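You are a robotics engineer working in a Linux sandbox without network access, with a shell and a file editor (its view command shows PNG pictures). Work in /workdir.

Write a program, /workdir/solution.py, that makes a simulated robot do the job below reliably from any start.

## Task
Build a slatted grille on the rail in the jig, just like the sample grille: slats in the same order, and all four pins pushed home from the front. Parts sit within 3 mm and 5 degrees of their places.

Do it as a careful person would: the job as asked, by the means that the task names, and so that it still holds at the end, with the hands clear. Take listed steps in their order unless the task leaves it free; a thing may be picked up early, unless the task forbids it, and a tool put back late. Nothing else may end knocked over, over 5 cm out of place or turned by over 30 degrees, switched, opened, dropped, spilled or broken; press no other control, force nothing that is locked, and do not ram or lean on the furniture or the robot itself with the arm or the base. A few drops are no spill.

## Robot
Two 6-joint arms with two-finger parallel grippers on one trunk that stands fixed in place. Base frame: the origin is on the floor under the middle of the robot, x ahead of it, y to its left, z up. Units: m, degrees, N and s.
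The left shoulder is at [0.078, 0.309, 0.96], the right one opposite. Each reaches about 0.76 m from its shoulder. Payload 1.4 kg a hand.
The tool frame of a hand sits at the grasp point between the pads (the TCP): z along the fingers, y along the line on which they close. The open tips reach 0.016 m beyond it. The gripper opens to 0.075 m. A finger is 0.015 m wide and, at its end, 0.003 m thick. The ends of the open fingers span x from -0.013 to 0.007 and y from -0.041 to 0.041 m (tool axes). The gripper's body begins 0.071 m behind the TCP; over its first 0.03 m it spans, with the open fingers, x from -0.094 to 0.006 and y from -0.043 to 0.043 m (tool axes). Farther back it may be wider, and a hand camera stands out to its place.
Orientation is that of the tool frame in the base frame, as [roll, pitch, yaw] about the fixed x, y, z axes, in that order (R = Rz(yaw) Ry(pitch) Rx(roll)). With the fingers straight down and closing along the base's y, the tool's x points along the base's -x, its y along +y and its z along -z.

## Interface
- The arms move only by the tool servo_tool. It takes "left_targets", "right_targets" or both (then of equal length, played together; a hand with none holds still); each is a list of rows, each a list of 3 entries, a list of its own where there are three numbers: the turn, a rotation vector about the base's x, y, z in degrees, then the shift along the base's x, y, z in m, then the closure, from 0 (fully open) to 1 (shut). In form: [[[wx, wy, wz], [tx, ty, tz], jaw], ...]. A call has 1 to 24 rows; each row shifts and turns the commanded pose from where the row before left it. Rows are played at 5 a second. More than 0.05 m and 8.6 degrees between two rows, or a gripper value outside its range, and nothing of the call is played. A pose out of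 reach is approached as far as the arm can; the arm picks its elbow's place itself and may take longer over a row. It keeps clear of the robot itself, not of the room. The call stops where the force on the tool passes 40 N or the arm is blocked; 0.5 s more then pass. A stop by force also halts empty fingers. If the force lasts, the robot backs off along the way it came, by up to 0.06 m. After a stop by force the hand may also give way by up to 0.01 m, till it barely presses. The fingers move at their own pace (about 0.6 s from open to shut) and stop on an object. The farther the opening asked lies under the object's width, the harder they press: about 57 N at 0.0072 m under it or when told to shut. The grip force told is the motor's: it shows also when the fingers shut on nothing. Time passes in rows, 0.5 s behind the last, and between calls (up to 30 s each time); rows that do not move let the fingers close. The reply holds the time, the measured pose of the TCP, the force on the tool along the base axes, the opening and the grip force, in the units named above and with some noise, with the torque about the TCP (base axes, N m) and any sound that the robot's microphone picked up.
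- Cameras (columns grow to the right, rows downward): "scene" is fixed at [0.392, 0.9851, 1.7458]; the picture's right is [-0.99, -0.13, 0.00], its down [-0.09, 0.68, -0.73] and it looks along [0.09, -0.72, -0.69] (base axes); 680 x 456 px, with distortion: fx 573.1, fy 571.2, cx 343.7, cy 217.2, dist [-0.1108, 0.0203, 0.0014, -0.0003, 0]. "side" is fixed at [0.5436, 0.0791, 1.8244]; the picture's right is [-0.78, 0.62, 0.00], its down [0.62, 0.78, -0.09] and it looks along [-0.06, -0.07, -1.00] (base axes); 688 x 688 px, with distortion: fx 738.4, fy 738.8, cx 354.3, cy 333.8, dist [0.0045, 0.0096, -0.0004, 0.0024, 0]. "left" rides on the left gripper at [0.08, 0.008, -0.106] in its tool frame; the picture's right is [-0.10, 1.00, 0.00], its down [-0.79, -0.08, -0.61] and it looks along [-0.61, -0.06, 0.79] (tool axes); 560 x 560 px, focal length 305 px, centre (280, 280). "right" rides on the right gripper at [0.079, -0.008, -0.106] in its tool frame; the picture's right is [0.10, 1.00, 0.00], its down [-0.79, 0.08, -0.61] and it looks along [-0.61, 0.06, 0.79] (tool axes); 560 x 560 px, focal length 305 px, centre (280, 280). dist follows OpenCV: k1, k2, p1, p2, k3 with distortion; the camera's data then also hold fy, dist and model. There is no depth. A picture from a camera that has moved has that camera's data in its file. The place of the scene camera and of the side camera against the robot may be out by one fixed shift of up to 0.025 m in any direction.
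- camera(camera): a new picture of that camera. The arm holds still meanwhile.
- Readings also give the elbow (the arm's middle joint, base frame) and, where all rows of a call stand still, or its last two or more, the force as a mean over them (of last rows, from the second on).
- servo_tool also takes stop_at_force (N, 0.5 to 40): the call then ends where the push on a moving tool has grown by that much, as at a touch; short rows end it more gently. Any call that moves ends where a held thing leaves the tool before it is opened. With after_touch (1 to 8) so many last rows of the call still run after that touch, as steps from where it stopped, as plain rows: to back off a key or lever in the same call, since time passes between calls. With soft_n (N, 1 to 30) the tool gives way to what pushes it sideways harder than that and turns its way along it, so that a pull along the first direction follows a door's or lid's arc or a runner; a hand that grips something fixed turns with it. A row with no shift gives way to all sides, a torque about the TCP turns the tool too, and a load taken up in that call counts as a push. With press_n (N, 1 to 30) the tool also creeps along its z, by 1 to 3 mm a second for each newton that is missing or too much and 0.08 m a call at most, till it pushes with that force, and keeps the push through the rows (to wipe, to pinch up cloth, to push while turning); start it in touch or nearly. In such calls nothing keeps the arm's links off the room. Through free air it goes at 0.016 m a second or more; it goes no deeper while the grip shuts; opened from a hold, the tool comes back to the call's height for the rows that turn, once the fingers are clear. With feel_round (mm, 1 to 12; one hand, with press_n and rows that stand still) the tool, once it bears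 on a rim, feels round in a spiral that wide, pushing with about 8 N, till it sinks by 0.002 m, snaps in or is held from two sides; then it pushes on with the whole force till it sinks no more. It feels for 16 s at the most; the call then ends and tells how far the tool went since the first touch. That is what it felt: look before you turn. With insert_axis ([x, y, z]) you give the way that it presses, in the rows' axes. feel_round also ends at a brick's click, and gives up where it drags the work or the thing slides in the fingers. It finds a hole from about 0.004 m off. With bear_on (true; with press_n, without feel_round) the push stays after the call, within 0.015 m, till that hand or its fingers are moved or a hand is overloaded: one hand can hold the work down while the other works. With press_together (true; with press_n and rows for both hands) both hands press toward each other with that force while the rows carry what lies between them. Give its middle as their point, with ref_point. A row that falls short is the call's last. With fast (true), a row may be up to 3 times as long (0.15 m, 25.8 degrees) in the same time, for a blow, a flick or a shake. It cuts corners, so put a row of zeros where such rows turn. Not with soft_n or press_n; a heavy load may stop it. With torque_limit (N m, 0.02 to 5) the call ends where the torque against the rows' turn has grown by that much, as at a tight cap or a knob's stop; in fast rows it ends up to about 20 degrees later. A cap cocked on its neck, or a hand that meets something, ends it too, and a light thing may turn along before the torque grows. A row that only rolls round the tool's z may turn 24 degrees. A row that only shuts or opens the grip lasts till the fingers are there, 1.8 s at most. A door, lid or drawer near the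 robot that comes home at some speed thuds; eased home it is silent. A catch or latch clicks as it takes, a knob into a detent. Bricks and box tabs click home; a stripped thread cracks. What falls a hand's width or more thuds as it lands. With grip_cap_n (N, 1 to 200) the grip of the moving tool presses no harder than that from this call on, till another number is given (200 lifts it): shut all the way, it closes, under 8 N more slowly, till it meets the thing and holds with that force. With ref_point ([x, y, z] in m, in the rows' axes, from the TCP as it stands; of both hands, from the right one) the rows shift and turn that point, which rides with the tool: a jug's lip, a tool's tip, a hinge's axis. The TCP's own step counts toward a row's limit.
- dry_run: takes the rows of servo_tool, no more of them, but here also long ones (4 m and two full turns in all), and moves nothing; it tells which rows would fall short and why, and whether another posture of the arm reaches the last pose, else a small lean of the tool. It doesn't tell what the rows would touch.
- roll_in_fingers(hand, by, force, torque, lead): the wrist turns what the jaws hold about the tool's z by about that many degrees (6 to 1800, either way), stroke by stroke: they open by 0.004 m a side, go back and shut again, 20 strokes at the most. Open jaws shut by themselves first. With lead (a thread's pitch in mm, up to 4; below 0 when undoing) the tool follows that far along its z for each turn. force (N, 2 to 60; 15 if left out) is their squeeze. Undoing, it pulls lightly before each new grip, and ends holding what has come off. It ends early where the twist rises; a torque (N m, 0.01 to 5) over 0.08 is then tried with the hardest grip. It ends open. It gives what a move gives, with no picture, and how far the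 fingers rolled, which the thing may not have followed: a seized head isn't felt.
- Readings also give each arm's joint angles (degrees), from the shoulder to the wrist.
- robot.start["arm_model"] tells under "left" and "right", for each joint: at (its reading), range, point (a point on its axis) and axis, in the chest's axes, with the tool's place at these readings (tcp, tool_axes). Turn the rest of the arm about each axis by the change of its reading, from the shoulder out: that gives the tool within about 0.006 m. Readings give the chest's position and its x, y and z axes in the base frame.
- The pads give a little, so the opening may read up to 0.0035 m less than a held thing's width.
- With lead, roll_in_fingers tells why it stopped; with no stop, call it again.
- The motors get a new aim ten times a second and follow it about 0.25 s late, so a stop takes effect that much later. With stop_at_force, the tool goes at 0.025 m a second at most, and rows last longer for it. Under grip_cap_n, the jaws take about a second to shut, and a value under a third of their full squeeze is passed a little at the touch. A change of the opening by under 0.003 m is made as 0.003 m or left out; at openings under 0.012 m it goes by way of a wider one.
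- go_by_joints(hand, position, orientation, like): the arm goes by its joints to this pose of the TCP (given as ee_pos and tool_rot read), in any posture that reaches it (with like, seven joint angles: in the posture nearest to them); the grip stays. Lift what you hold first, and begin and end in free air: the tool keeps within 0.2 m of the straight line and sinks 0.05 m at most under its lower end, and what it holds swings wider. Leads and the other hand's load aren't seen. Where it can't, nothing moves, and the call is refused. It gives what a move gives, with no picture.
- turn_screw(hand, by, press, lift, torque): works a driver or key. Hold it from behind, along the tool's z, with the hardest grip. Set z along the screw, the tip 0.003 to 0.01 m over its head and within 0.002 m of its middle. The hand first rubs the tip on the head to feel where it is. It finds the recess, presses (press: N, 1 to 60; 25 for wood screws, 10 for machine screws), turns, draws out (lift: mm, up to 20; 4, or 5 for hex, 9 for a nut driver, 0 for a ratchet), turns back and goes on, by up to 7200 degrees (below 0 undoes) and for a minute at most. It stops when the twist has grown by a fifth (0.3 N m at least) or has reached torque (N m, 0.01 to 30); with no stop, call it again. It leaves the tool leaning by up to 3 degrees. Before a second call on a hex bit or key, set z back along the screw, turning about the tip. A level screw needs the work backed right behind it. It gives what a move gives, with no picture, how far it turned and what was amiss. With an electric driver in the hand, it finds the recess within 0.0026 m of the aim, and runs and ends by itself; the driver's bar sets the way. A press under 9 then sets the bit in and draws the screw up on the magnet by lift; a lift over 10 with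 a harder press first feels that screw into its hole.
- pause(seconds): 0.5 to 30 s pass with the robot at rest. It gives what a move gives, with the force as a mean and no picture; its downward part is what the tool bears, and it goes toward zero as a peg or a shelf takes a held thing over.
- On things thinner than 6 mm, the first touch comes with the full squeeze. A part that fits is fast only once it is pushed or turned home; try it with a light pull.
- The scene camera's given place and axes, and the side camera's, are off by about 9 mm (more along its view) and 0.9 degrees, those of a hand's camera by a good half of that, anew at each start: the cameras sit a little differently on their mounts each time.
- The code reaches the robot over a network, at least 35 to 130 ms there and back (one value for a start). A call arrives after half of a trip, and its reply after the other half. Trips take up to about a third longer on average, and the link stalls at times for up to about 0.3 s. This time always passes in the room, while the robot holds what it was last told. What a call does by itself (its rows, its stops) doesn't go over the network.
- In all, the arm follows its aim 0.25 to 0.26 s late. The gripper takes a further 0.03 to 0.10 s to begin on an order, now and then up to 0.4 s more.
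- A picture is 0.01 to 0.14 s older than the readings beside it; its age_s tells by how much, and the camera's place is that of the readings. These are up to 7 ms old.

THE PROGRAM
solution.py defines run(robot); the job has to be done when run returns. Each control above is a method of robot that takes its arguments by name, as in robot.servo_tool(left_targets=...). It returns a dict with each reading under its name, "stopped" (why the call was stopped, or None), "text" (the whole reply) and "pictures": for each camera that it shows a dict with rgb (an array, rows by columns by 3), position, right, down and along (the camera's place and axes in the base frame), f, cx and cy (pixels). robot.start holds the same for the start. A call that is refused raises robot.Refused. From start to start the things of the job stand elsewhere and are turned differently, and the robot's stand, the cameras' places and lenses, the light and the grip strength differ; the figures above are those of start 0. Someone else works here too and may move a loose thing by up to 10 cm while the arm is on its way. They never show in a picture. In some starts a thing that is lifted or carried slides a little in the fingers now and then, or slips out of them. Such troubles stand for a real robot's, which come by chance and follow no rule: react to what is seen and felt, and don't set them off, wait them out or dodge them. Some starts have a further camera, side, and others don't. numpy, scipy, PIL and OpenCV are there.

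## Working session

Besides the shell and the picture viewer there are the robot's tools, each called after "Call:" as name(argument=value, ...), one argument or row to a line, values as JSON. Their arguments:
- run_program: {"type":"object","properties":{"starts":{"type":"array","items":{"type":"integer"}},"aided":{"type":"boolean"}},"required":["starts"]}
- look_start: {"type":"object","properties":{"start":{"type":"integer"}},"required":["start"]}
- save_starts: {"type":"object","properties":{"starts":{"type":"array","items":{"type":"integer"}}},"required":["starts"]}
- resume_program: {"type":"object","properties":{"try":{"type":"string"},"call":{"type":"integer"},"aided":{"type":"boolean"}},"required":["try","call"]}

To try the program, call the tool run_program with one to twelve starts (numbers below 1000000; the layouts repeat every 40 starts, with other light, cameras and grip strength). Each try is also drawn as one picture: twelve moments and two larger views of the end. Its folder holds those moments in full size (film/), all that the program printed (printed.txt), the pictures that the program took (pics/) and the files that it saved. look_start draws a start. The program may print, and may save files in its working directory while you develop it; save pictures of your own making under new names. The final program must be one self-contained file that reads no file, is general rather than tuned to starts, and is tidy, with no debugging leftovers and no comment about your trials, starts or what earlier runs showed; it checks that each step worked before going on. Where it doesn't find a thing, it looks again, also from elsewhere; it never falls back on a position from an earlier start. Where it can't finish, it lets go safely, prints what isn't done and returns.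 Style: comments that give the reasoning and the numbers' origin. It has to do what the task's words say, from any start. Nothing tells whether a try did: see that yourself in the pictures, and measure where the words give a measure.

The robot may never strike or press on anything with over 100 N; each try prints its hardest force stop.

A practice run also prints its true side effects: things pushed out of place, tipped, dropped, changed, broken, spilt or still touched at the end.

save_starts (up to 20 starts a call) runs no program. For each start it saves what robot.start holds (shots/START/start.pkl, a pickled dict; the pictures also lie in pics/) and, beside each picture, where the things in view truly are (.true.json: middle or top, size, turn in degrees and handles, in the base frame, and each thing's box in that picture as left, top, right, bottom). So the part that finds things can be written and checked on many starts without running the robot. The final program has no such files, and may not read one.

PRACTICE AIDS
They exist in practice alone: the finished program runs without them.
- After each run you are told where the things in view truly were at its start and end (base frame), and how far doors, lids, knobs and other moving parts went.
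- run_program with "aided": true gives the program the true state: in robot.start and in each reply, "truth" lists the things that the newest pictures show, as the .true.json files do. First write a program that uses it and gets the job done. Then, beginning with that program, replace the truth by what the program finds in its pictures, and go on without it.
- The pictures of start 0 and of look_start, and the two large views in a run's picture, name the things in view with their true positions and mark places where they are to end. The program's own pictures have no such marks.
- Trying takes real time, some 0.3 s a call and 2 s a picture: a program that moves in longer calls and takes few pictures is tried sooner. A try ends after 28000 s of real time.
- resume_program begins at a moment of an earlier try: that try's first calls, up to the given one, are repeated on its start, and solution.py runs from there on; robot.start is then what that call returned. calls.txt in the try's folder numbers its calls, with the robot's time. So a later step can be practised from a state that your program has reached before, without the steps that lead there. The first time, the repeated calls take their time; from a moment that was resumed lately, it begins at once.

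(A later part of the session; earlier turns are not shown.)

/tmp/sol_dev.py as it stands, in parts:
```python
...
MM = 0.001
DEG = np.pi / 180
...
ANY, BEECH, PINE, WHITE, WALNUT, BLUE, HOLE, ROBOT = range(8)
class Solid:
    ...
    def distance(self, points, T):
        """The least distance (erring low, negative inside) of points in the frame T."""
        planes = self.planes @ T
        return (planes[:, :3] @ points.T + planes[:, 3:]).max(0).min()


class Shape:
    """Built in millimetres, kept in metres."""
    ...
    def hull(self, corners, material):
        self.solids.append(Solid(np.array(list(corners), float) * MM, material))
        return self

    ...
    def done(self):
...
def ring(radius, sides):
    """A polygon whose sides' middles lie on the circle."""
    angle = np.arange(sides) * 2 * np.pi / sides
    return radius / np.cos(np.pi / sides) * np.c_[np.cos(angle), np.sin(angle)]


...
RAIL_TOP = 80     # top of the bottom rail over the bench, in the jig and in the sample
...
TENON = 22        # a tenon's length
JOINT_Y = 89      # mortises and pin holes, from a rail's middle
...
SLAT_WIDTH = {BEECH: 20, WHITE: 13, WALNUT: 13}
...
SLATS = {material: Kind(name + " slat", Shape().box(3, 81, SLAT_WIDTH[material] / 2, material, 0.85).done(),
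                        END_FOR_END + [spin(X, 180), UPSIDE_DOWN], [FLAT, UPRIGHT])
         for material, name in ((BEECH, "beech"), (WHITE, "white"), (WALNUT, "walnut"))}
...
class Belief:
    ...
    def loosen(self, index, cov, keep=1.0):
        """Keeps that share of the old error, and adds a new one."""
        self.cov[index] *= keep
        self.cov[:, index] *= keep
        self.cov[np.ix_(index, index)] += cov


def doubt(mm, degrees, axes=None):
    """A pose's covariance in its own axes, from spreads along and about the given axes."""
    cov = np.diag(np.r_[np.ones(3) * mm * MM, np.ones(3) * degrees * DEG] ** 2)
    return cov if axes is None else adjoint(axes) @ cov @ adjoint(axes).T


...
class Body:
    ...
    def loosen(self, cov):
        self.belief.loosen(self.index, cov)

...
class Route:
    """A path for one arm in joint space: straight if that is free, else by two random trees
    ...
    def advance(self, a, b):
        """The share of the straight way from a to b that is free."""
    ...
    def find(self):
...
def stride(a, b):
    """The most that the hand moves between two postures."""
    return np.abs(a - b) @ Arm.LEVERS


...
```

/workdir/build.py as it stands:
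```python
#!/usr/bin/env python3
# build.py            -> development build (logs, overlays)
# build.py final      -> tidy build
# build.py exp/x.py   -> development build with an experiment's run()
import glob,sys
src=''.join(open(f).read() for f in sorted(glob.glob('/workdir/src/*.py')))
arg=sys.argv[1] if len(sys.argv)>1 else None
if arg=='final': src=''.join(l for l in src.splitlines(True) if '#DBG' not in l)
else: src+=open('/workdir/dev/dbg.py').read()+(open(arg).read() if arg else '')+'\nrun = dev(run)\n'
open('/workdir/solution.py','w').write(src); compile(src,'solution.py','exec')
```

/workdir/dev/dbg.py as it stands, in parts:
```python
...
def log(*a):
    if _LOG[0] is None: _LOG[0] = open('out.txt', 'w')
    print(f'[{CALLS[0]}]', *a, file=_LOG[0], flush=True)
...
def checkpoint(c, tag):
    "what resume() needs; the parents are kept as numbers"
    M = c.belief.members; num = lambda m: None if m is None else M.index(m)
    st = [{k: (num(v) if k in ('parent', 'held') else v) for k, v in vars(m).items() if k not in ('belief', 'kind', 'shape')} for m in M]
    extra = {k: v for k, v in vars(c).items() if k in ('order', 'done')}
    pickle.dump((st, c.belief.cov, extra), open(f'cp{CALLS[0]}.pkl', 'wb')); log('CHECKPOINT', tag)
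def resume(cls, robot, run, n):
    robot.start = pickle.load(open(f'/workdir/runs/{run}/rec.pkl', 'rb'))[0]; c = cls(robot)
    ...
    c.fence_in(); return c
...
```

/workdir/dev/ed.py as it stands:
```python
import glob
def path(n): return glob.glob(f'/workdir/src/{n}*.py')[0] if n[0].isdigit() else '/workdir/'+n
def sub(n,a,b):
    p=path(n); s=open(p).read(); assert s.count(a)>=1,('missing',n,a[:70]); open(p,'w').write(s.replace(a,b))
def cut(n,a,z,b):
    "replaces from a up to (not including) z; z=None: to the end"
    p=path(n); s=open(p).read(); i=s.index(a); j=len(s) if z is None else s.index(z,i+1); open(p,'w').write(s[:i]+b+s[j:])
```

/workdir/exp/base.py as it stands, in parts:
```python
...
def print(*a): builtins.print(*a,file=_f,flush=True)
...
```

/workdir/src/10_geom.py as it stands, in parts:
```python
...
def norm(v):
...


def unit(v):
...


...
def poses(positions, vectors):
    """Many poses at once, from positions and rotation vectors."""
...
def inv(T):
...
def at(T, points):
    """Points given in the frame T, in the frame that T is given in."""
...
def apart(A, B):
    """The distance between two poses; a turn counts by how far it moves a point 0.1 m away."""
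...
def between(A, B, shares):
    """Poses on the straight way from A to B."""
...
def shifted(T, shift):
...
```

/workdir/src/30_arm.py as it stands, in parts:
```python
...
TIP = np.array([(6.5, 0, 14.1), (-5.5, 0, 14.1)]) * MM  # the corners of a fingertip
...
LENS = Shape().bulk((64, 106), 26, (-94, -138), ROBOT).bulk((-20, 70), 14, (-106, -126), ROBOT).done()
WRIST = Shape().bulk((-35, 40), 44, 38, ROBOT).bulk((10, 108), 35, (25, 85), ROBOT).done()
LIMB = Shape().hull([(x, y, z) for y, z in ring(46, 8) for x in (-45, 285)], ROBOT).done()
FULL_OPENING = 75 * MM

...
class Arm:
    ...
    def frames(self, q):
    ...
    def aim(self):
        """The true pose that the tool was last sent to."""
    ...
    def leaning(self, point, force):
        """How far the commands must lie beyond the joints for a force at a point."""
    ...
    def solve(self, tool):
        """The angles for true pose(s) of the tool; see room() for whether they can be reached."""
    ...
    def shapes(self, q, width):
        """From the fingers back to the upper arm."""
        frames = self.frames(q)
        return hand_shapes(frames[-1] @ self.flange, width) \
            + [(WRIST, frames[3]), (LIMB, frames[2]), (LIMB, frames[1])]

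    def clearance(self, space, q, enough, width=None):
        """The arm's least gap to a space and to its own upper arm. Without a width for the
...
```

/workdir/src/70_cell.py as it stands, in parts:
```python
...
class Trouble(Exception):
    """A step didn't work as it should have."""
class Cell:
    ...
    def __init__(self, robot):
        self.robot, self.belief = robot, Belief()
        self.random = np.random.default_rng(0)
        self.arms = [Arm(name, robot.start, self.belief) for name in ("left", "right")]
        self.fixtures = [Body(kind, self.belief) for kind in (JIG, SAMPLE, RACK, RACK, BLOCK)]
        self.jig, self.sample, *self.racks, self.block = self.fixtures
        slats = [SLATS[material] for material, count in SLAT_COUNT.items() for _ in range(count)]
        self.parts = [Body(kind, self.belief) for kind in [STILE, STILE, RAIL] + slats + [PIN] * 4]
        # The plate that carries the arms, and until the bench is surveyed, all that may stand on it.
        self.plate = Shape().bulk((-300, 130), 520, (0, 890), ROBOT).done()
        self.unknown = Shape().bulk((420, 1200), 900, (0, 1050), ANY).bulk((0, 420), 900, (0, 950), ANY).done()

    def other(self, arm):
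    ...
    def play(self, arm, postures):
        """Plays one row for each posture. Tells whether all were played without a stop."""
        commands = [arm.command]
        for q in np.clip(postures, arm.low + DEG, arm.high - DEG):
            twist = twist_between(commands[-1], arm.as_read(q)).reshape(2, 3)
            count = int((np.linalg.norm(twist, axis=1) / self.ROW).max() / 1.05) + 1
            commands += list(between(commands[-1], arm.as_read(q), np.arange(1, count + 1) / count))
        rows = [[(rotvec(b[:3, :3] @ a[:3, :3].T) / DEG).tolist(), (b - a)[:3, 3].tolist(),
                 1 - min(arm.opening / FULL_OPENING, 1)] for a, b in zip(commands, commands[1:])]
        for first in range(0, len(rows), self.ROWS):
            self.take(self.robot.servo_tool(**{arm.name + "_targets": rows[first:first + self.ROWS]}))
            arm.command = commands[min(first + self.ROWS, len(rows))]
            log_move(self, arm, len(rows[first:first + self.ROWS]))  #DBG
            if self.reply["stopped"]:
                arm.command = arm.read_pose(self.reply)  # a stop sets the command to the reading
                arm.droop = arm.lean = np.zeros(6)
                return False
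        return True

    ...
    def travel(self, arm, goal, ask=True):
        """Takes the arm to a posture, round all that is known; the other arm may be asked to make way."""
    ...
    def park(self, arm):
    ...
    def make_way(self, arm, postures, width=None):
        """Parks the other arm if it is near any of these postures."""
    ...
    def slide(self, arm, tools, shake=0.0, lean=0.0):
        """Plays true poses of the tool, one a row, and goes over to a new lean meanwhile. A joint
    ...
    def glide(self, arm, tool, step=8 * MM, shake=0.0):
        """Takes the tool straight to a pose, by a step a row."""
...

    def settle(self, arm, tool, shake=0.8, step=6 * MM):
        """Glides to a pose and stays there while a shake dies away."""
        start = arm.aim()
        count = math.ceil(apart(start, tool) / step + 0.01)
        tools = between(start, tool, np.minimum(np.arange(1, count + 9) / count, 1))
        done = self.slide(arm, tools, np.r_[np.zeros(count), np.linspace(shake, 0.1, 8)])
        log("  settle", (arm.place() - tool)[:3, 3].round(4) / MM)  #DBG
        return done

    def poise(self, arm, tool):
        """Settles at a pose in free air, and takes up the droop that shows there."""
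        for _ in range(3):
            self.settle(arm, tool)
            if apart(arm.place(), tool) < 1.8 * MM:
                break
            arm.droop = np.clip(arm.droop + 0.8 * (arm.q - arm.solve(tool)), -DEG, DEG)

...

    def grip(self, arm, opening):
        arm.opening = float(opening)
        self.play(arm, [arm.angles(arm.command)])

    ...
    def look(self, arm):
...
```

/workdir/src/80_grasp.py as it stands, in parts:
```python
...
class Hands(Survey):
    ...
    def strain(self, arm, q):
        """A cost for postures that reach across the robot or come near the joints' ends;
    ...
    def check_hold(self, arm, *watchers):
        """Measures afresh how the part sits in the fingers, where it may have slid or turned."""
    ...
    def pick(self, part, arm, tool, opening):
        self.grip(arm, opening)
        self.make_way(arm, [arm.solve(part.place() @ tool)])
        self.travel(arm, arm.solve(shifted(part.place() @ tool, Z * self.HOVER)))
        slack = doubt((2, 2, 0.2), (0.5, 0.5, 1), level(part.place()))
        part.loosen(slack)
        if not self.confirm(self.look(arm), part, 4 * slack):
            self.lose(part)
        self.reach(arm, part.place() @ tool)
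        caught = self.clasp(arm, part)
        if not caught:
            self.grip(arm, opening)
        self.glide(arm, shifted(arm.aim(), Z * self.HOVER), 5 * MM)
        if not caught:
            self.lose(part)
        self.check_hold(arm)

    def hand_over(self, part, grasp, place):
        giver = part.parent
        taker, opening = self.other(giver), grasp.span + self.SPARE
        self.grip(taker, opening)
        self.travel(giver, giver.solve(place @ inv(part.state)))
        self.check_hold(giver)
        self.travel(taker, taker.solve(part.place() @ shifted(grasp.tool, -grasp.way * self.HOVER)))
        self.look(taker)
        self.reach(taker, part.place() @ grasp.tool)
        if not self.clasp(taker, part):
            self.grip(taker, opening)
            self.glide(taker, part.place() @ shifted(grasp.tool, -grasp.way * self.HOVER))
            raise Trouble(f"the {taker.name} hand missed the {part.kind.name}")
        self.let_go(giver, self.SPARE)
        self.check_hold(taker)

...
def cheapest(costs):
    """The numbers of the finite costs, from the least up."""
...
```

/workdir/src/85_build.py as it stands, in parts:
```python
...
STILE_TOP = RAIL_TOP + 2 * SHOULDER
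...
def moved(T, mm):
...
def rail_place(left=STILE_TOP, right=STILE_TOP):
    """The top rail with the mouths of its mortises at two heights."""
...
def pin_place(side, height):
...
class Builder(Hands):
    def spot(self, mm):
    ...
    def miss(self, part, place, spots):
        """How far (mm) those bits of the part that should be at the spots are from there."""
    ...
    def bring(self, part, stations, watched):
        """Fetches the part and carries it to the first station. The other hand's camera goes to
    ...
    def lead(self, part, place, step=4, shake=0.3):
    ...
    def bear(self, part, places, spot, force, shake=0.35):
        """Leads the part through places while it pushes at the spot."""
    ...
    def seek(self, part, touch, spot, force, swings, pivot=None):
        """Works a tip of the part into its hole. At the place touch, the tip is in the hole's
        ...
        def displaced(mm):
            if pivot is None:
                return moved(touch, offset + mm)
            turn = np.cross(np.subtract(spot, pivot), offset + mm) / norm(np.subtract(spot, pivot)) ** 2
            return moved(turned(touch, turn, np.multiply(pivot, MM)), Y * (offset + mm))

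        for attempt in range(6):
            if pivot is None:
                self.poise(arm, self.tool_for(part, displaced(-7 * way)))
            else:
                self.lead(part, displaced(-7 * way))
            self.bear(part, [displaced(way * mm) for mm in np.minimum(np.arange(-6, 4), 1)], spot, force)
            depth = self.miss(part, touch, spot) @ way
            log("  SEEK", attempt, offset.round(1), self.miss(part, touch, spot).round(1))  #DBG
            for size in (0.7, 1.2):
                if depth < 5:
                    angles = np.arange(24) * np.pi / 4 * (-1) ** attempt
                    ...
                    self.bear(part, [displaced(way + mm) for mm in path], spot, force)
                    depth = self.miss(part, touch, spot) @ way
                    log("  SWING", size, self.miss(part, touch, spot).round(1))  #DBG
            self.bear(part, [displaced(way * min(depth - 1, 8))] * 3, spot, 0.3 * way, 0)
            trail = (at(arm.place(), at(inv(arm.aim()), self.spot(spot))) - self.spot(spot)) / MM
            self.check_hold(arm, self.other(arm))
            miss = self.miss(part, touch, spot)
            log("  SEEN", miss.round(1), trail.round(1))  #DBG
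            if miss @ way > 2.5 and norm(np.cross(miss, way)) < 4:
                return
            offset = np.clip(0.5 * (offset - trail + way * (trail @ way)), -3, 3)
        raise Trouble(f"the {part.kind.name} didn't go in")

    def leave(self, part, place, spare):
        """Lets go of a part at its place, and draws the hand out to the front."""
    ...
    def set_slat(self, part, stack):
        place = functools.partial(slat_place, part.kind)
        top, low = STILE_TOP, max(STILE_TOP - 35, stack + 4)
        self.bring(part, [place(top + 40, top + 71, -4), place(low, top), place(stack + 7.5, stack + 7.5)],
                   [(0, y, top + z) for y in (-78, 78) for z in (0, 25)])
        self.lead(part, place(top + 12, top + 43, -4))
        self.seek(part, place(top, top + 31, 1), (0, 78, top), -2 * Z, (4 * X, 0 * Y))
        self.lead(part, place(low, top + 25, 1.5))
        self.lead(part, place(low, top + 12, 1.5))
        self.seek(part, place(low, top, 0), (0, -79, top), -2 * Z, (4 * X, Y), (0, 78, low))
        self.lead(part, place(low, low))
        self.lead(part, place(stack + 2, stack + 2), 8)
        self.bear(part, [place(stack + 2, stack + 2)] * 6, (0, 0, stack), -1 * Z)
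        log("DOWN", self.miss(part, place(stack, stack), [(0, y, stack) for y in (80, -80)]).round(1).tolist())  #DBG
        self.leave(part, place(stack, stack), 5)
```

View /workdir/dev/a.png

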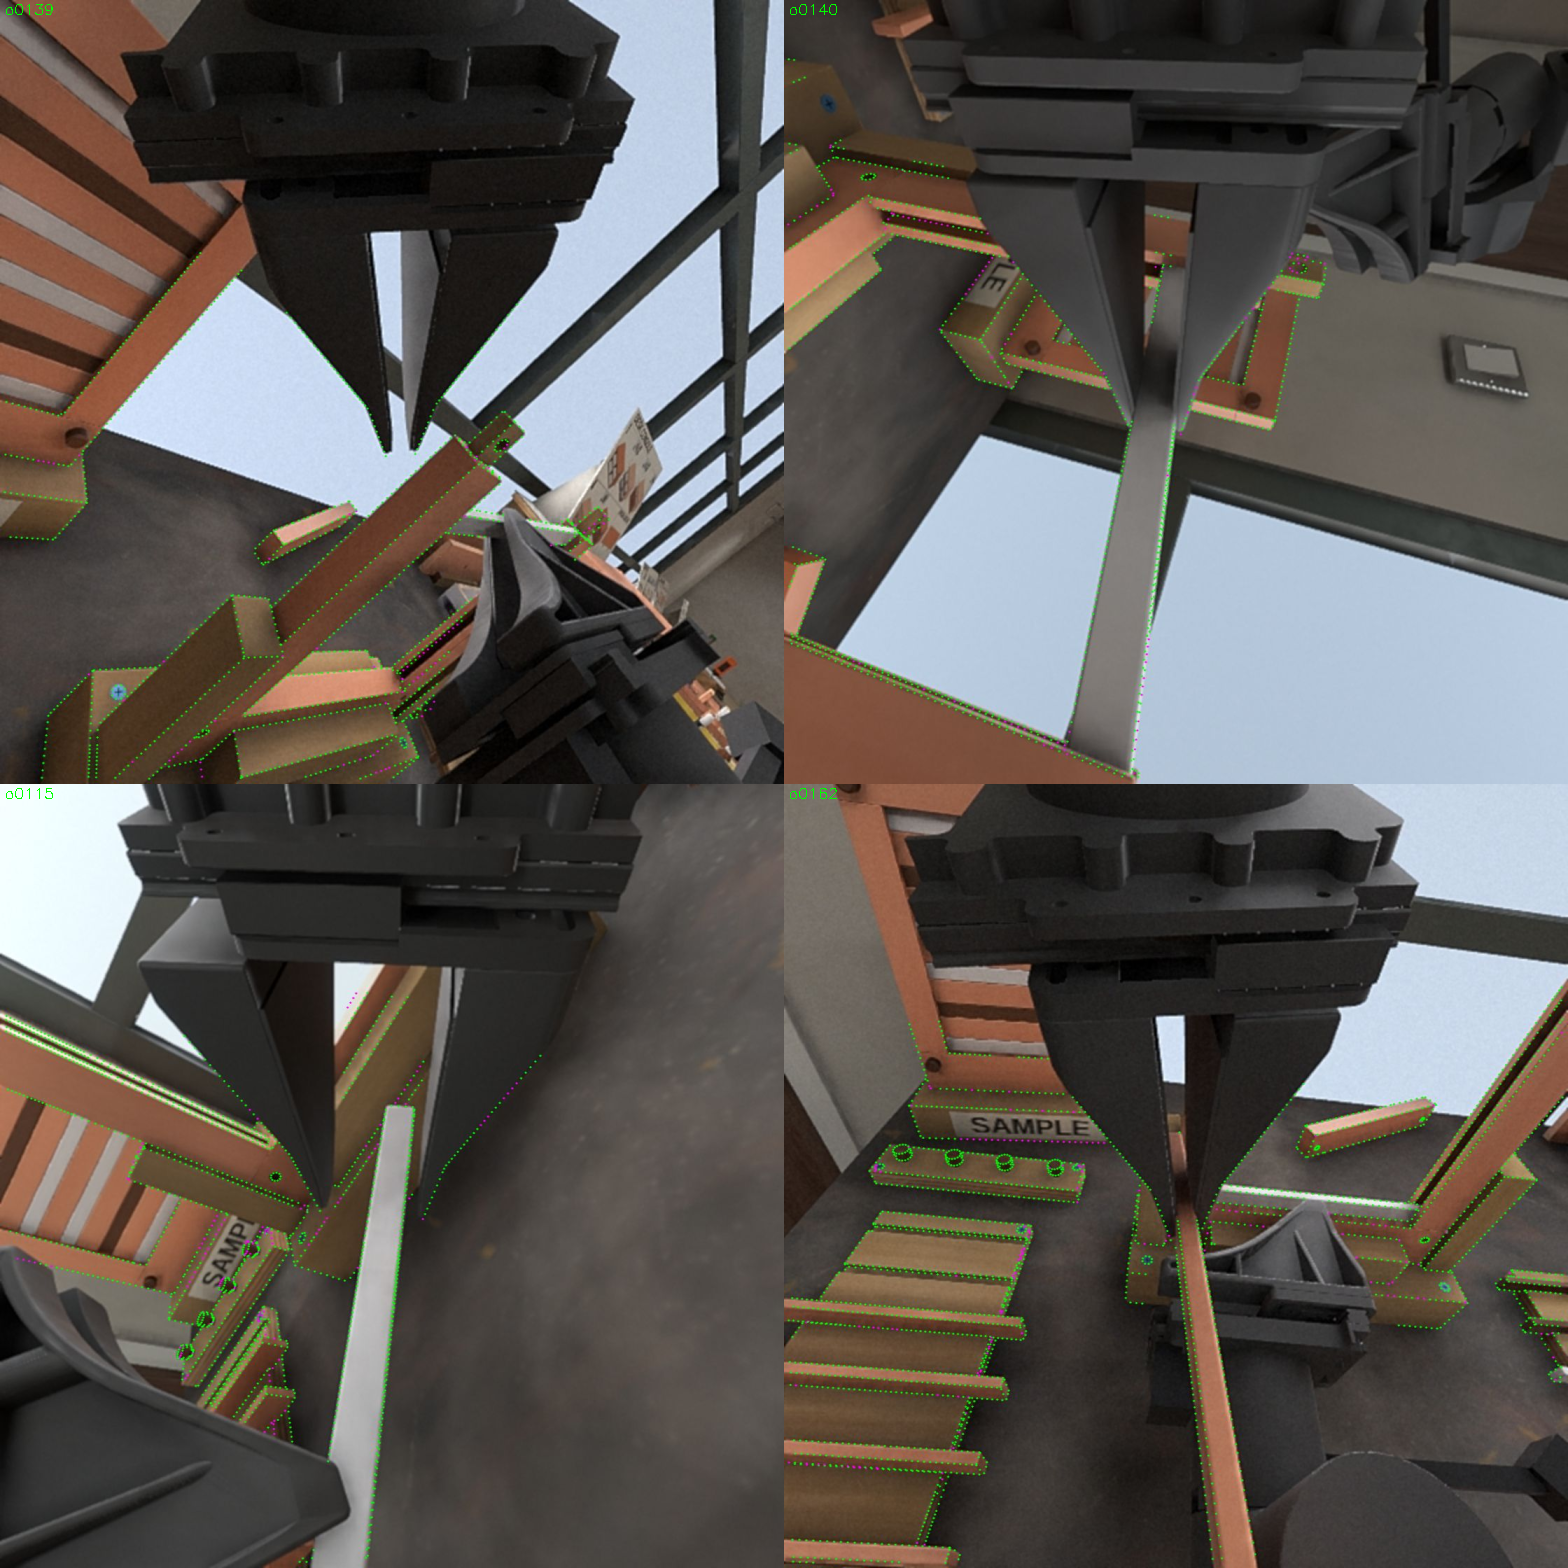

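```bash
cd /workdir; cat > /tmp/e.py <<'EOF'
from ed import *
cut('70','    def settle','    def grip','''    def settle(self, arm, tool, shake=0.8):
        """Glides to a pose and stays there while a shake dies away. The droop that shows then is
        taken up in another round."""
        for _ in range(3):
            start = arm.aim()
            count = math.ceil(apart(start, tool) / (6 * MM) + 0.01)
            tools = between(start, tool, np.minimum(np.arange(1, count + 9) / count, 1))
            self.slide(arm, tools, np.r_[np.zeros(count), np.linspace(shake, 0.1, 8)])
            log("  settle", (arm.place() - tool)[:3, 3].round(4) / MM)  #DBG
            if apart(arm.place(), tool) < 2 * MM:
                break
            arm.droop = np.clip(arm.droop + 0.8 * (arm.q - arm.solve(tool)), -DEG, DEG)

    def reach(self, arm, tool):
        """Puts the open hand round a part."""
        start = arm.aim()
        self.settle(arm, tool, 0.55)
        if norm((arm.place() - tool)[:3, 3]) > 5 * MM:
            self.glide(arm, start)
            raise Trouble(f"the {arm.name} hand met something")

''')
sub('85','self.poise(','self.settle(')
sub('85','norm(np.cross(miss, way)) < 4','norm(np.cross(miss, way)) < 6')
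sub('85','place(top, top + 31, 1)','place(top, top + 31, 2)')
sub('85',', 1.5))',', 2))')
sub('80','''        self.grip(taker, opening)
        self.travel(giver, giver.solve(place @ inv(part.state)))
        self.check_hold(giver)
        self.travel(taker, taker.solve(part.place() @ shifted(grasp.tool, -grasp.way * self.HOVER)))
        self.look(taker)
''','''        before = shifted(grasp.tool, -grasp.way * self.HOVER)
        self.park(taker)
        self.travel(giver, giver.solve(place @ inv(part.state)))
        taker.opening = opening
        self.travel(taker, taker.solve(part.place() @ before))
        self.settle(taker, part.place() @ before)
        self.check_hold(giver, taker)
''')
sub('80','''self.glide(taker, part.place() @ shifted(grasp.tool, -grasp.way * self.HOVER))''','''self.glide(taker, part.place() @ before)''')
sub('80','''        self.grip(arm, opening)
        self.make_way''','''        arm.opening = opening
        self.make_way''')
sub('70','''1 - min(arm.opening / FULL_OPENING, 1)]''','''1 - float(arm.opening / FULL_OPENING)]''')
sub('70','''arm.opening = float(opening)''','''arm.opening = min(opening, FULL_OPENING)''')
EOF
./py /tmp/e.py
cat >> src/85_build.py <<'EOF'

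    def push(self, part, spot, force):
        """Pushes with shut fingertips on a spot of a part in the grille."""
        way, local = unit(force), at(inv(part.place()), self.spot(spot))
        tools = poses(self.spot(spot), Rotation.random(8000, self.random).as_rotvec())
        tools = tools[tools[:, :3, 2] @ way > 0.4]
        # A slanting fingertip touches with its leading corner.
        corner = np.clip(4 * tools[:, :3, 0] @ way, -1, 1)
        tools = tools @ poses(-TIP.mean(0) - np.outer(corner, TIP[0] - TIP.mean(0)), np.zeros(3))
        options = []
        for arm in self.arms:
            space = self.space(arm, alone=True)
            postures = arm.solve(np.stack([shifted(tools, -way * back) for back in (4 * MM, self.HOVER)], 1))
            costs = (np.arccos(tools[:, :3, 2] @ way) / (25 * DEG)) ** 2 + self.strain(arm, postures).max(1) \
                + stride(postures[:, 1], arm.q)
            options += itertools.islice(
                ((costs[i], arm, tools[i]) for i in cheapest(costs)
                 if arm.clearance(space, postures[i, 0], 2 * MM, 0) >= 2 * MM
                 and all(space.clearance(arm.shapes(q, 0)[2:-1], 0.01) >= 0.01 for q in postures[i])), 1)
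        if not options:
            raise Trouble(f"no way to push the {part.kind.name}")
        cost, arm, tool = min(options, key=lambda option: option[0])
        log("PUSH", arm.name, round(cost, 1), tool[:3, 2].round(2), (arm.solve(tool) / DEG).round())  #DBG
        arm.opening = 0
        self.make_way(arm, [arm.solve(tool)])
        self.travel(arm, arm.solve(shifted(tool, -way * self.HOVER)))
        self.settle(arm, shifted(tool, -way * 10 * MM))
        self.look(arm)
        tool = shifted(tool, at(part.place(), local) - self.spot(spot))
        self.settle(arm, shifted(tool, -way * 4 * MM))
        self.glide(arm, tool, 2 * MM)
        for share in (0.3, 1, 0):
            self.slide(arm, [tool] * 8, 0, arm.leaning(self.spot(spot), share * force))
        self.glide(arm, shifted(tool, -way * self.HOVER))
        part.loosen(doubt(1 + 3 * np.abs(way), 1, inv(part.state)))
        self.look(arm)

    def set_rail(self, part):
        tips = STILE_TOP + TENON
        left, right = (np.array([0, side * JOINT_Y, tips]) for side in (1, -1))
        self.bring(part, [rail_place(tips + 20, tips + 30), rail_place(STILE_TOP + 8, STILE_TOP + 8)],
                   [mouth + Z * mm for mouth in (left, right) for mm in (-15, 35)])
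        self.seek(part, rail_place(tips, tips + 12), left, -2.5 * Z, (4 * X, 4 * Y))
        self.seek(part, rail_place(tips - 8, tips), right, -2.5 * Z, (4 * X, 3 * Y), left - 8 * Z)
        low = rail_place(STILE_TOP + 3, STILE_TOP + 3)
        self.lead(part, low)
        self.bear(part, [low] * 10, (0, 0, STILE_TOP), -3 * Z)
        self.bear(part, [low] * 3, (0, 0, STILE_TOP), -0.5 * Z)
        log("DOWN", self.miss(part, rail_place(), [left, right]).round(1).tolist())  #DBG
        self.leave(part, rail_place(), 5)
        self.push(part, (0, 0, STILE_TOP + 32), -12 * Z)
        log("PUSHED", self.miss(part, rail_place(), [left, right]).round(1).tolist())  #DBG

    def set_pin(self, part, side, height):
        place, mouth = pin_place(side, height), np.array([-9, side * JOINT_Y, height])
        self.bring(part, [moved(place, -40 * X), moved(place, -4 * X)], mouth - np.outer((0, 25, 45), X))
        self.seek(part, moved(place, -17 * X), mouth, 4 * X, (4 * Y, 4 * Z))
        self.lead(part, moved(place, -5 * X))
        for force in (5, 12, 20, 28, 0):
            self.bear(part, [moved(place, -2 * X)] * 8, mouth, force * X)
            log("FORCE", force, self.miss(part, place, mouth).round(1))  #DBG
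        self.leave(part, place, 8)
EOF
cat > exp/t4.py <<'EOF'
def run(robot):
    c=resume(Builder, robot, '020_start17', 152)
    stack=RAIL_TOP+SLAT_WIDTH[c.order[0]]
    for m in c.order[1:]:
        p=next(p for p in c.parts if p.kind is SLATS[m] and not p.built)
        c.set_slat(p,stack); stack+=SLAT_WIDTH[m]; checkpoint(c,'slat')
    c.set_rail(c.parts[2]); checkpoint(c,'rail')
    for p,(h,side) in zip(c.parts[14:],itertools.product((270,69),(1,-1))):
        c.set_pin(p,side,h); checkpoint(c,'pin')
EOF
./build.py exp/t4.py
```

```text
(no output)
```

Call:
resume_program(
  try="020_start17",
  call=152,
  aided=true,
)

```text
start 17: the program ran to its end; ended at 327 s after 8 calls; force stops 0; side effects: sd slat9 is still touched; picture: runs/021_start17/film.png
truly, at the start (base frame, m): grille stile middle [0.304, 0.042, 0.749], turned -12.0 degrees; grille stile middle [0.415, -0.002, 0.749], turned -1.0 degrees; white slat middle [0.305, -0.25, 0.754], turned -90.0 degrees; beech slat middle [0.305, 0.29, 0.758], turned -90.0 degrees; walnut slat middle [0.457, -0.25, 0.754], turned -90.0 degrees; beech slat middle [0.343, 0.29, 0.758], turned -90.0 degrees; white slat middle [0.343, -0.25, 0.754], turned -90.0 degrees; beech slat middle [0.381, 0.29, 0.758], turned -90.0 degrees; white slat middle [0.381, -0.25, 0.754], turned -90.0 degrees; beech slat middle [0.419, 0.29, 0.758], turned -90.0 degrees; walnut slat middle [0.495, -0.25, 0.754], turned -90.0 degrees; beech slat middle [0.457, 0.29, 0.758], turned -90.0 degrees; white slat middle [0.419, -0.25, 0.754], turned -90.0 degrees; top grille rail middle [0.709, -0.12, 0.756], turned -62.0 degrees; walnut pin middle [0.57, 0.358, 0.757], turned -90.0 degrees; walnut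 pin middle [0.57, 0.313, 0.757], turned -90.0 degrees
truly, at the end (base frame, m): grille stile middle [0.495, -0.067, 0.909], turned 90.0 degrees; grille stile middle [0.495, 0.107, 0.909], turned -90.0 degrees; white slat middle [0.305, -0.25, 0.754], turned -90.0 degrees; beech slat middle [0.305, 0.29, 0.758], turned -90.0 degrees; walnut slat middle [0.457, -0.25, 0.754], turned -90.0 degrees; beech slat middle [0.343, 0.29, 0.758], turned -90.0 degrees; white slat middle [0.343, -0.25, 0.754], turned -90.0 degrees; beech slat middle [0.381, 0.29, 0.758], turned -90.0 degrees; white slat middle [0.495, 0.019, 0.826], turned 90.0 degrees; beech slat middle [0.419, 0.29, 0.758], turned -90.0 degrees; walnut slat middle [0.495, -0.25, 0.754], turned -90.0 degrees; beech slat middle [0.454, 0.291, 0.784], turned -90.0 degrees; white slat middle [0.419, -0.25, 0.754], turned -90.0 degrees; top grille rail middle [0.709, -0.12, 0.756], turned -62.0 degrees; walnut pin middle [0.57, 0.358, 0.757], turned -90.0 degrees; walnut pin middle [0.57, 0.313, 0.757], turned -90.0 degrees
0, in travel
    raise Trouble(f"no free way for the {arm.name} arm")
<run_path>.Trouble: no free way for the right arm
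```

```bash
cd /workdir; cat > lg <<'EOF'
#!/bin/bash
# short log of a run
grep -vE " mv | pic |settle|  opt |\] part |\] spot |^ +[~^]+$|CHECKPOINT|view " runs/$1*/out.txt -h | cut -c1-${2:-150}
EOF
chmod +x lg; ./lg 021
```

```text
[152] PICK beech slat left 0.8 [  0.  -43.4  10.1 122.  122.  -10.7] [-11. -51.  87.  50.  -8.  78.]
[160] PASS 7.1 [0.32 0.12 0.93] [ 1.   0.1 -0. ] [1. 0. 0.] -12 [-26. -73.  80.  71.  -0. -34.] [ 46. -60. 124. -54.  51. -99.]
[160] Traceback (most recent call last):
  File "solution.py", line 2238, in run
    try: main(robot)
  File "solution.py", line 2256, in run
    c.set_slat(p,stack); stack+=SLAT_WIDTH[m]; checkpoint(c,'slat')
  File "solution.py", line 2113, in set_slat
    self.bring(part, [place(top + 40, top + 71, -4), place(low, top), place(stack + 7.5, stack + 7.5)],
               [(0, y, top + z) for y in (-78, 78) for z in (0, 25)])
  File "solution.py", line 2036, in bring
    self.fetch(part, stations)
  File "solution.py", line 1962, in fetch
    self.pass_on(part, self.takes(fittings, arm))
  File "solution.py", line 1979, in pass_on
    return self.hand_over(part, grasp, place)
  File "solution.py", line 1911, in hand_over
    self.park(taker)
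  File "solution.py", line 1354, in park
    self.travel(arm, arm.parked, ask=False)
  File "solution.py", line 1350, in travel
    raise Trouble(f"no free way for the {arm.name} arm")
<run_path>.Trouble: no free way for the right arm

[160] real 190 cpu 5
```

```bash
cd /workdir; cat > dev/q1.py <<'EOF'
from lib import *
from S import *
os.chdir('/tmp')
c=resume(Builder,types.SimpleNamespace(),'020_start17',152); arm=c.arms[1]; c.arms[0].q=c.arms[0].parked
sp=c.space(arm); print((arm.q/DEG).round(), arm.clearance(sp,arm.q,.06),(arm.low/DEG).round(),(arm.high/DEG).round())
sh=arm.shapes(arm.q,arm.width)
print([round(sp.clearance([s],.06),4) for s in sh], LIMB.solids[0].distance(LENS.corners, inv(sh[-1][1]) @ sh[2][1]))
R=Route(arm,sp,arm.q,arm.parked,c.random); print(R.ends,R.advance(arm.q,arm.parked))
for i in range(5):
    t=time.time(); p=R.find(); print(p and len(p),time.time()-t)
EOF
./py dev/q1.py
```

```text
[ 59. -21.  87. -68. -59. -93.] 0.0037536454052025476 [-148. -178.    0.  -74.  -88. -118.] [173.  28. 161. 102.  88. 118.]
[np.float64(0.0038), np.float64(0.0126), np.float64(0.032), np.float64(0.0581), np.float64(0.0417), np.float64(0.0306), np.float64(0.0053)] 0.18658776526379264
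[(array([ 1.0281, -0.3629,  1.5154, -1.1806, -1.0264, -1.6241]), np.float64(0.0037536454052025476)), (array([-0.2618, -2.0071,  1.6581,  1.309 ,  0.    ,  0.    ]), 0.06)] 0.010432705560858714
18 0.7427699565887451
6 0.28555822372436523
13 0.40044307708740234
13 0.4421365261077881
19 0.6810910701751709
```

```bash
cd /workdir; cat >> dev/q1.py <<'EOF'
for j2 in range(-110,20,10):
    q=arm.parked.copy(); q[1]=j2*DEG; print(j2,round(sp.clearance(arm.shapes(q,0)[-1:],.06)*1000),end='; ')
EOF
./py dev/q1.py | tail -1
cat > /tmp/e.py <<'EOF'
from ed import *
sub('30','''LIMB = Shape().hull([(x, y, z) for y, z in ring(46, 8) for x in (-45, 285)], ROBOT).done()
''','''FOREARM, UPPER_ARM = (Shape().hull([(x, y, z) for y, z in ring(46, 8) for x in (start, 285)], ROBOT).done()
                      for start in (-45, 30))
''')
sub('30','(LIMB, frames[2]), (LIMB, frames[1])','(FOREARM, frames[2]), (UPPER_ARM, frames[1])')
sub('30','LIMB.solids','UPPER_ARM.solids')
sub('dev/q1.py','LIMB','UPPER_ARM')
sub('70','(0, 890)','(0, 880)')
EOF
./py /tmp/e.py; ./py dev/q1.py | tail -7; ./build.py exp/t4.py
```

```text
-110 8; -100 15; -90 22; -80 15; -70 9; -60 4; -50 2; -40 1; -30 2; -20 6; -10 11; 0 18; 10 7; [(array([ 1.0281, -0.3629,  1.5154, -1.1806, -1.0264, -1.6241]), np.float64(0.0037536454052025476)), (array([-0.2618, -2.0071,  1.6581,  1.309 ,  0.    ,  0.    ]), 0.06)] 0.010432705560858714
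9 0.7480731010437012
6 0.2797420024871826
13 0.39436936378479004
13 0.4699079990386963
19 0.7524917125701904
-110 60; -100 60; -90 60; -80 60; -70 60; -60 60; -50 60; -40 43; -30 43; -20 40; -10 34; 0 27; 10 16; 
```

Call:
resume_program(
  try="020_start17",
  call=152,
  aided=true,
)

```text
start 17: the program ran to its end; ended at 327 s after 8 calls; force stops 0; side effects: sd slat9 is still touched; picture: runs/022_start17/film.png
truly, at the start (base frame, m): grille stile middle [0.304, 0.042, 0.749], turned -12.0 degrees; grille stile middle [0.415, -0.002, 0.749], turned -1.0 degrees; white slat middle [0.305, -0.25, 0.754], turned -90.0 degrees; beech slat middle [0.305, 0.29, 0.758], turned -90.0 degrees; walnut slat middle [0.457, -0.25, 0.754], turned -90.0 degrees; beech slat middle [0.343, 0.29, 0.758], turned -90.0 degrees; white slat middle [0.343, -0.25, 0.754], turned -90.0 degrees; beech slat middle [0.381, 0.29, 0.758], turned -90.0 degrees; white slat middle [0.381, -0.25, 0.754], turned -90.0 degrees; beech slat middle [0.419, 0.29, 0.758], turned -90.0 degrees; walnut slat middle [0.495, -0.25, 0.754], turned -90.0 degrees; beech slat middle [0.457, 0.29, 0.758], turned -90.0 degrees; white slat middle [0.419, -0.25, 0.754], turned -90.0 degrees; top grille rail middle [0.709, -0.12, 0.756], turned -62.0 degrees; walnut pin middle [0.57, 0.358, 0.757], turned -90.0 degrees; walnut pin middle [0.57, 0.313, 0.757], turned -90.0 degrees
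truly, at the end (base frame, m): grille stile middle [0.495, -0.067, 0.909], turned 90.0 degrees; grille stile middle [0.495, 0.107, 0.909], turned -90.0 degrees; white slat middle [0.305, -0.25, 0.754], turned -90.0 degrees; beech slat middle [0.305, 0.29, 0.758], turned -90.0 degrees; walnut slat middle [0.457, -0.25, 0.754], turned -90.0 degrees; beech slat middle [0.343, 0.29, 0.758], turned -90.0 degrees; white slat middle [0.343, -0.25, 0.754], turned -90.0 degrees; beech slat middle [0.381, 0.29, 0.758], turned -90.0 degrees; white slat middle [0.495, 0.019, 0.826], turned 90.0 degrees; beech slat middle [0.419, 0.29, 0.758], turned -90.0 degrees; walnut slat middle [0.495, -0.25, 0.754], turned -90.0 degrees; beech slat middle [0.454, 0.291, 0.783], turned -90.0 degrees; white slat middle [0.419, -0.25, 0.754], turned -90.0 degrees; top grille rail middle [0.709, -0.12, 0.756], turned -62.0 degrees; walnut pin middle [0.57, 0.358, 0.757], turned -90.0 degrees; walnut pin middle [0.57, 0.313, 0.757], turned -90.0 degrees
1, in travel
    raise Trouble(f"no free way for the {arm.name} arm")
<run_path>.Trouble: no free way for the right arm
```

```bash
cd /workdir; ./lg 022 130
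```

```text
[152] PICK beech slat left 0.8 [  0.  -43.4  10.1 122.  122.  -10.7] [-11. -51.  87.  50.  -8.  78.]
[160] PASS 7.1 [0.32 0.12 0.93] [ 1.   0.1 -0. ] [1. 0. 0.] -12 [-26. -74.  80.  71.  -0. -34.] [ 46. -60. 124. -54.  51. -99.]
[160] Traceback (most recent call last):
  File "solution.py", line 2239, in run
    try: main(robot)
  File "solution.py", line 2257, in run
    c.set_slat(p,stack); stack+=SLAT_WIDTH[m]; checkpoint(c,'slat')
  File "solution.py", line 2114, in set_slat
    self.bring(part, [place(top + 40, top + 71, -4), place(low, top), place(stack + 7.5, stack + 7.5)],
               [(0, y, top + z) for y in (-78, 78) for z in (0, 25)])
  File "solution.py", line 2037, in bring
    self.fetch(part, stations)
  File "solution.py", line 1963, in fetch
    self.pass_on(part, self.takes(fittings, arm))
  File "solution.py", line 1980, in pass_on
    return self.hand_over(part, grasp, place)
  File "solution.py", line 1912, in hand_over
    self.park(taker)
  File "solution.py", line 1355, in park
    self.travel(arm, arm.parked, ask=False)
  File "solution.py", line 1351, in travel
    raise Trouble(f"no free way for the {arm.name} arm")
<run_path>.Trouble: no free way for the right arm

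[160] real 14 cpu 5
```

```bash
cd /workdir; cat runs/022_start17/out.txt | head -14 | cut -c1-150
cat > /tmp/e.py <<'EOF'
from ed import *
sub('70','''        raise Trouble(f"no free way for the {arm.name} arm")
''','''        checkpoint(self, ("noway", arm.name, goal.round(4).tolist()))  #DBG
        raise Trouble(f"no free way for the {arm.name} arm")
''')
EOF
./py /tmp/e.py; ./build.py exp/t4.py
```

```text
[152] PICK beech slat left 0.8 [  0.  -43.4  10.1 122.  122.  -10.7] [-11. -51.  87.  50.  -8.  78.]
[153]  mv l 13 t=315 err [ 0.7 -0.2  1.8] J [  8 -28   0  -5 -19 -36] F [-1.1, -1.0, 0.1] w 22.2 0.1  
[154]  pic l cam [ 0.9 -2.7 -1.7  0.1  0.3 -0.2] F:0.99 F:0.96 ji:0.97 sagr:0.99 ra:0.83 pibl:0.97 tora:0.99 besl:0.98 besl:1.00 besl:0.76 besl:1.00 b
[155]  mv l 13 t=319 err [-0.6 -0.6 -0.8] J [-19  12   4  -6  21 -14] F [-6.3, 1.5, 0.8] w 22.2 0.1  
[155]   settle [-1.1 -3.2 -0.7]
[156]  mv l 9 t=322 err [-1.  -0.3 -0.2] J [-13  -3  12   2  16 -19] F [-0.9, 0.0, 0.0] w 22.2 0.0  
[156]   settle [-0.1  2.3  0.4]
[157]  mv l 9 t=324 err [ 0.4 -1.   0.2] J [-18   5 -12  -3  14 -26] F [0.4, -0.7, 0.4] w 22.2 0.0  
[157]   settle [ 1.4 -0.2  0.4]
[158]  mv l 1 t=325 err [ 0.4 -1.1  0.2] J [-20   5 -12  -3  15 -28] F [0.7, 0.0, 0.2] w 4.8 55.9  
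[159]  mv l 7 t=327 err [-3.3 -1.4 -4.3] J [-34  25  69 -54  15 -25] F [-1.9, 1.0, -2.7] w 4.8 56.1  
[160]  pic l cam [ 0.5 -1.7 -0.2  0.1  0.  -0. ] F:0.99 F:0.98 ji:0.98 sagr:0.92 ra:0.89 pibl:0.99 tora:1.00 besl:0.97 besl:1.00 besl:0.96 besl:1.00 b
[160] PASS 7.1 [0.32 0.12 0.93] [ 1.   0.1 -0. ] [1. 0. 0.] -12 [-26. -74.  80.  71.  -0. -34.] [ 46. -60. 124. -54.  51. -99.]
[160] Traceback (most recent call last):
```

Call:
resume_program(
  try="020_start17",
  call=152,
  aided=true,
)

```text
start 17: the program ran to its end; ended at 344 s after 11 calls; force stops 0; side effects: sd slat9 is still touched; picture: runs/023_start17/film.png
truly, at the start (base frame, m): grille stile middle [0.304, 0.042, 0.749], turned -12.0 degrees; grille stile middle [0.415, -0.002, 0.749], turned -1.0 degrees; white slat middle [0.305, -0.25, 0.754], turned -90.0 degrees; beech slat middle [0.305, 0.29, 0.758], turned -90.0 degrees; walnut slat middle [0.457, -0.25, 0.754], turned -90.0 degrees; beech slat middle [0.343, 0.29, 0.758], turned -90.0 degrees; white slat middle [0.343, -0.25, 0.754], turned -90.0 degrees; beech slat middle [0.381, 0.29, 0.758], turned -90.0 degrees; white slat middle [0.381, -0.25, 0.754], turned -90.0 degrees; beech slat middle [0.419, 0.29, 0.758], turned -90.0 degrees; walnut slat middle [0.495, -0.25, 0.754], turned -90.0 degrees; beech slat middle [0.457, 0.29, 0.758], turned -90.0 degrees; white slat middle [0.419, -0.25, 0.754], turned -90.0 degrees; top grille rail middle [0.709, -0.12, 0.756], turned -62.0 degrees; walnut pin middle [0.57, 0.358, 0.757], turned -90.0 degrees; walnut pin middle [0.57, 0.313, 0.757], turned -90.0 degrees
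truly, at the end (base frame, m): grille stile middle [0.495, -0.067, 0.909], turned 90.0 degrees; grille stile middle [0.495, 0.107, 0.909], turned -90.0 degrees; white slat middle [0.305, -0.25, 0.754], turned -90.0 degrees; beech slat middle [0.305, 0.29, 0.758], turned -90.0 degrees; walnut slat middle [0.457, -0.25, 0.754], turned -90.0 degrees; beech slat middle [0.343, 0.29, 0.758], turned -90.0 degrees; white slat middle [0.343, -0.25, 0.754], turned -90.0 degrees; beech slat middle [0.381, 0.29, 0.758], turned -90.0 degrees; white slat middle [0.495, 0.019, 0.826], turned 90.0 degrees; beech slat middle [0.419, 0.29, 0.758], turned -90.0 degrees; walnut slat middle [0.495, -0.25, 0.754], turned -90.0 degrees; beech slat middle [0.329, 0.117, 0.927], turned 7.0 degrees; white slat middle [0.419, -0.25, 0.754], turned -90.0 degrees; top grille rail middle [0.709, -0.12, 0.756], turned -62.0 degrees; walnut pin middle [0.57, 0.358, 0.757], turned -90.0 degrees; walnut pin middle [0.57, 0.313, 0.757], turned -90.0 degrees
2, in travel
    raise Trouble(f"no free way for the {arm.name} arm")
<run_path>.Trouble: no free way for the right arm
```

```bash
cd /workdir; grep noway runs/023_start17/out.txt; cat > dev/q1.py <<'EOF'
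# examines a failed route: q1.py run
from lib import *
from S import *
import re
os.chdir('/tmp'); run=sys.argv[1]
n,tag=re.findall(r"\[(\d+)\] CHECKPOINT (\('noway.*)",open(f'/workdir/runs/{run}/out.txt').read())[int(sys.argv[2]) if len(sys.argv)>2 else 0]; _,name,goal=eval(tag); goal=np.array(goal)
c=resume(Builder,types.SimpleNamespace(),run,int(n)); arm=c.arms[name=='right']; sp=c.space(arm); al=c.space(arm,alone=True)
for q in (arm.q,goal): print((q/DEG).round(), round(arm.clearance(sp,q,.06)*1e3,1),[int(sp.clearance([s],.06)*1e3) for s in arm.shapes(q,arm.width)],[int(al.clearance([s],.06)*1e3) for s in arm.shapes(q,arm.width)])
print('other',(c.other(arm).q/DEG).round())
for s in (sp,al):
    R=Route(arm,s,arm.q,goal,c.random); out=[]
    for i in range(8):
        t=time.time(); p=R.find(); out.append((p and len(p),round(time.time()-t,1)))
    print(out)
EOF
./py dev/q1.py 023_start17
```

```text
[163] CHECKPOINT ('noway', 'right', [0.7288, -1.0915, 2.2396, -0.9781, 0.9652, -1.7384])
[ -15. -115.   96.   75.   -0.   -0.] 60.0 [60, 60, 60, 60, 60, 60, 60] [60, 60, 60, 60, 60, 60, 60]
[  42.  -63.  128.  -56.   55. -100.] 20.0 [20, 20, 60, 37, 50, 60, 60] [60, 60, 60, 37, 50, 60, 60]
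other [-26. -73.  81.  70.   0. -35.]
[(7, 0.4), (10, 0.4), (10, 0.8), (7, 0.8), (6, 0.5), (13, 0.4), (9, 0.4), (12, 0.5)]
[(11, 0.4), (7, 0.2), (11, 0.3), (8, 0.2), (12, 0.3), (9, 0.2), (9, 0.4), (8, 0.2)]
```

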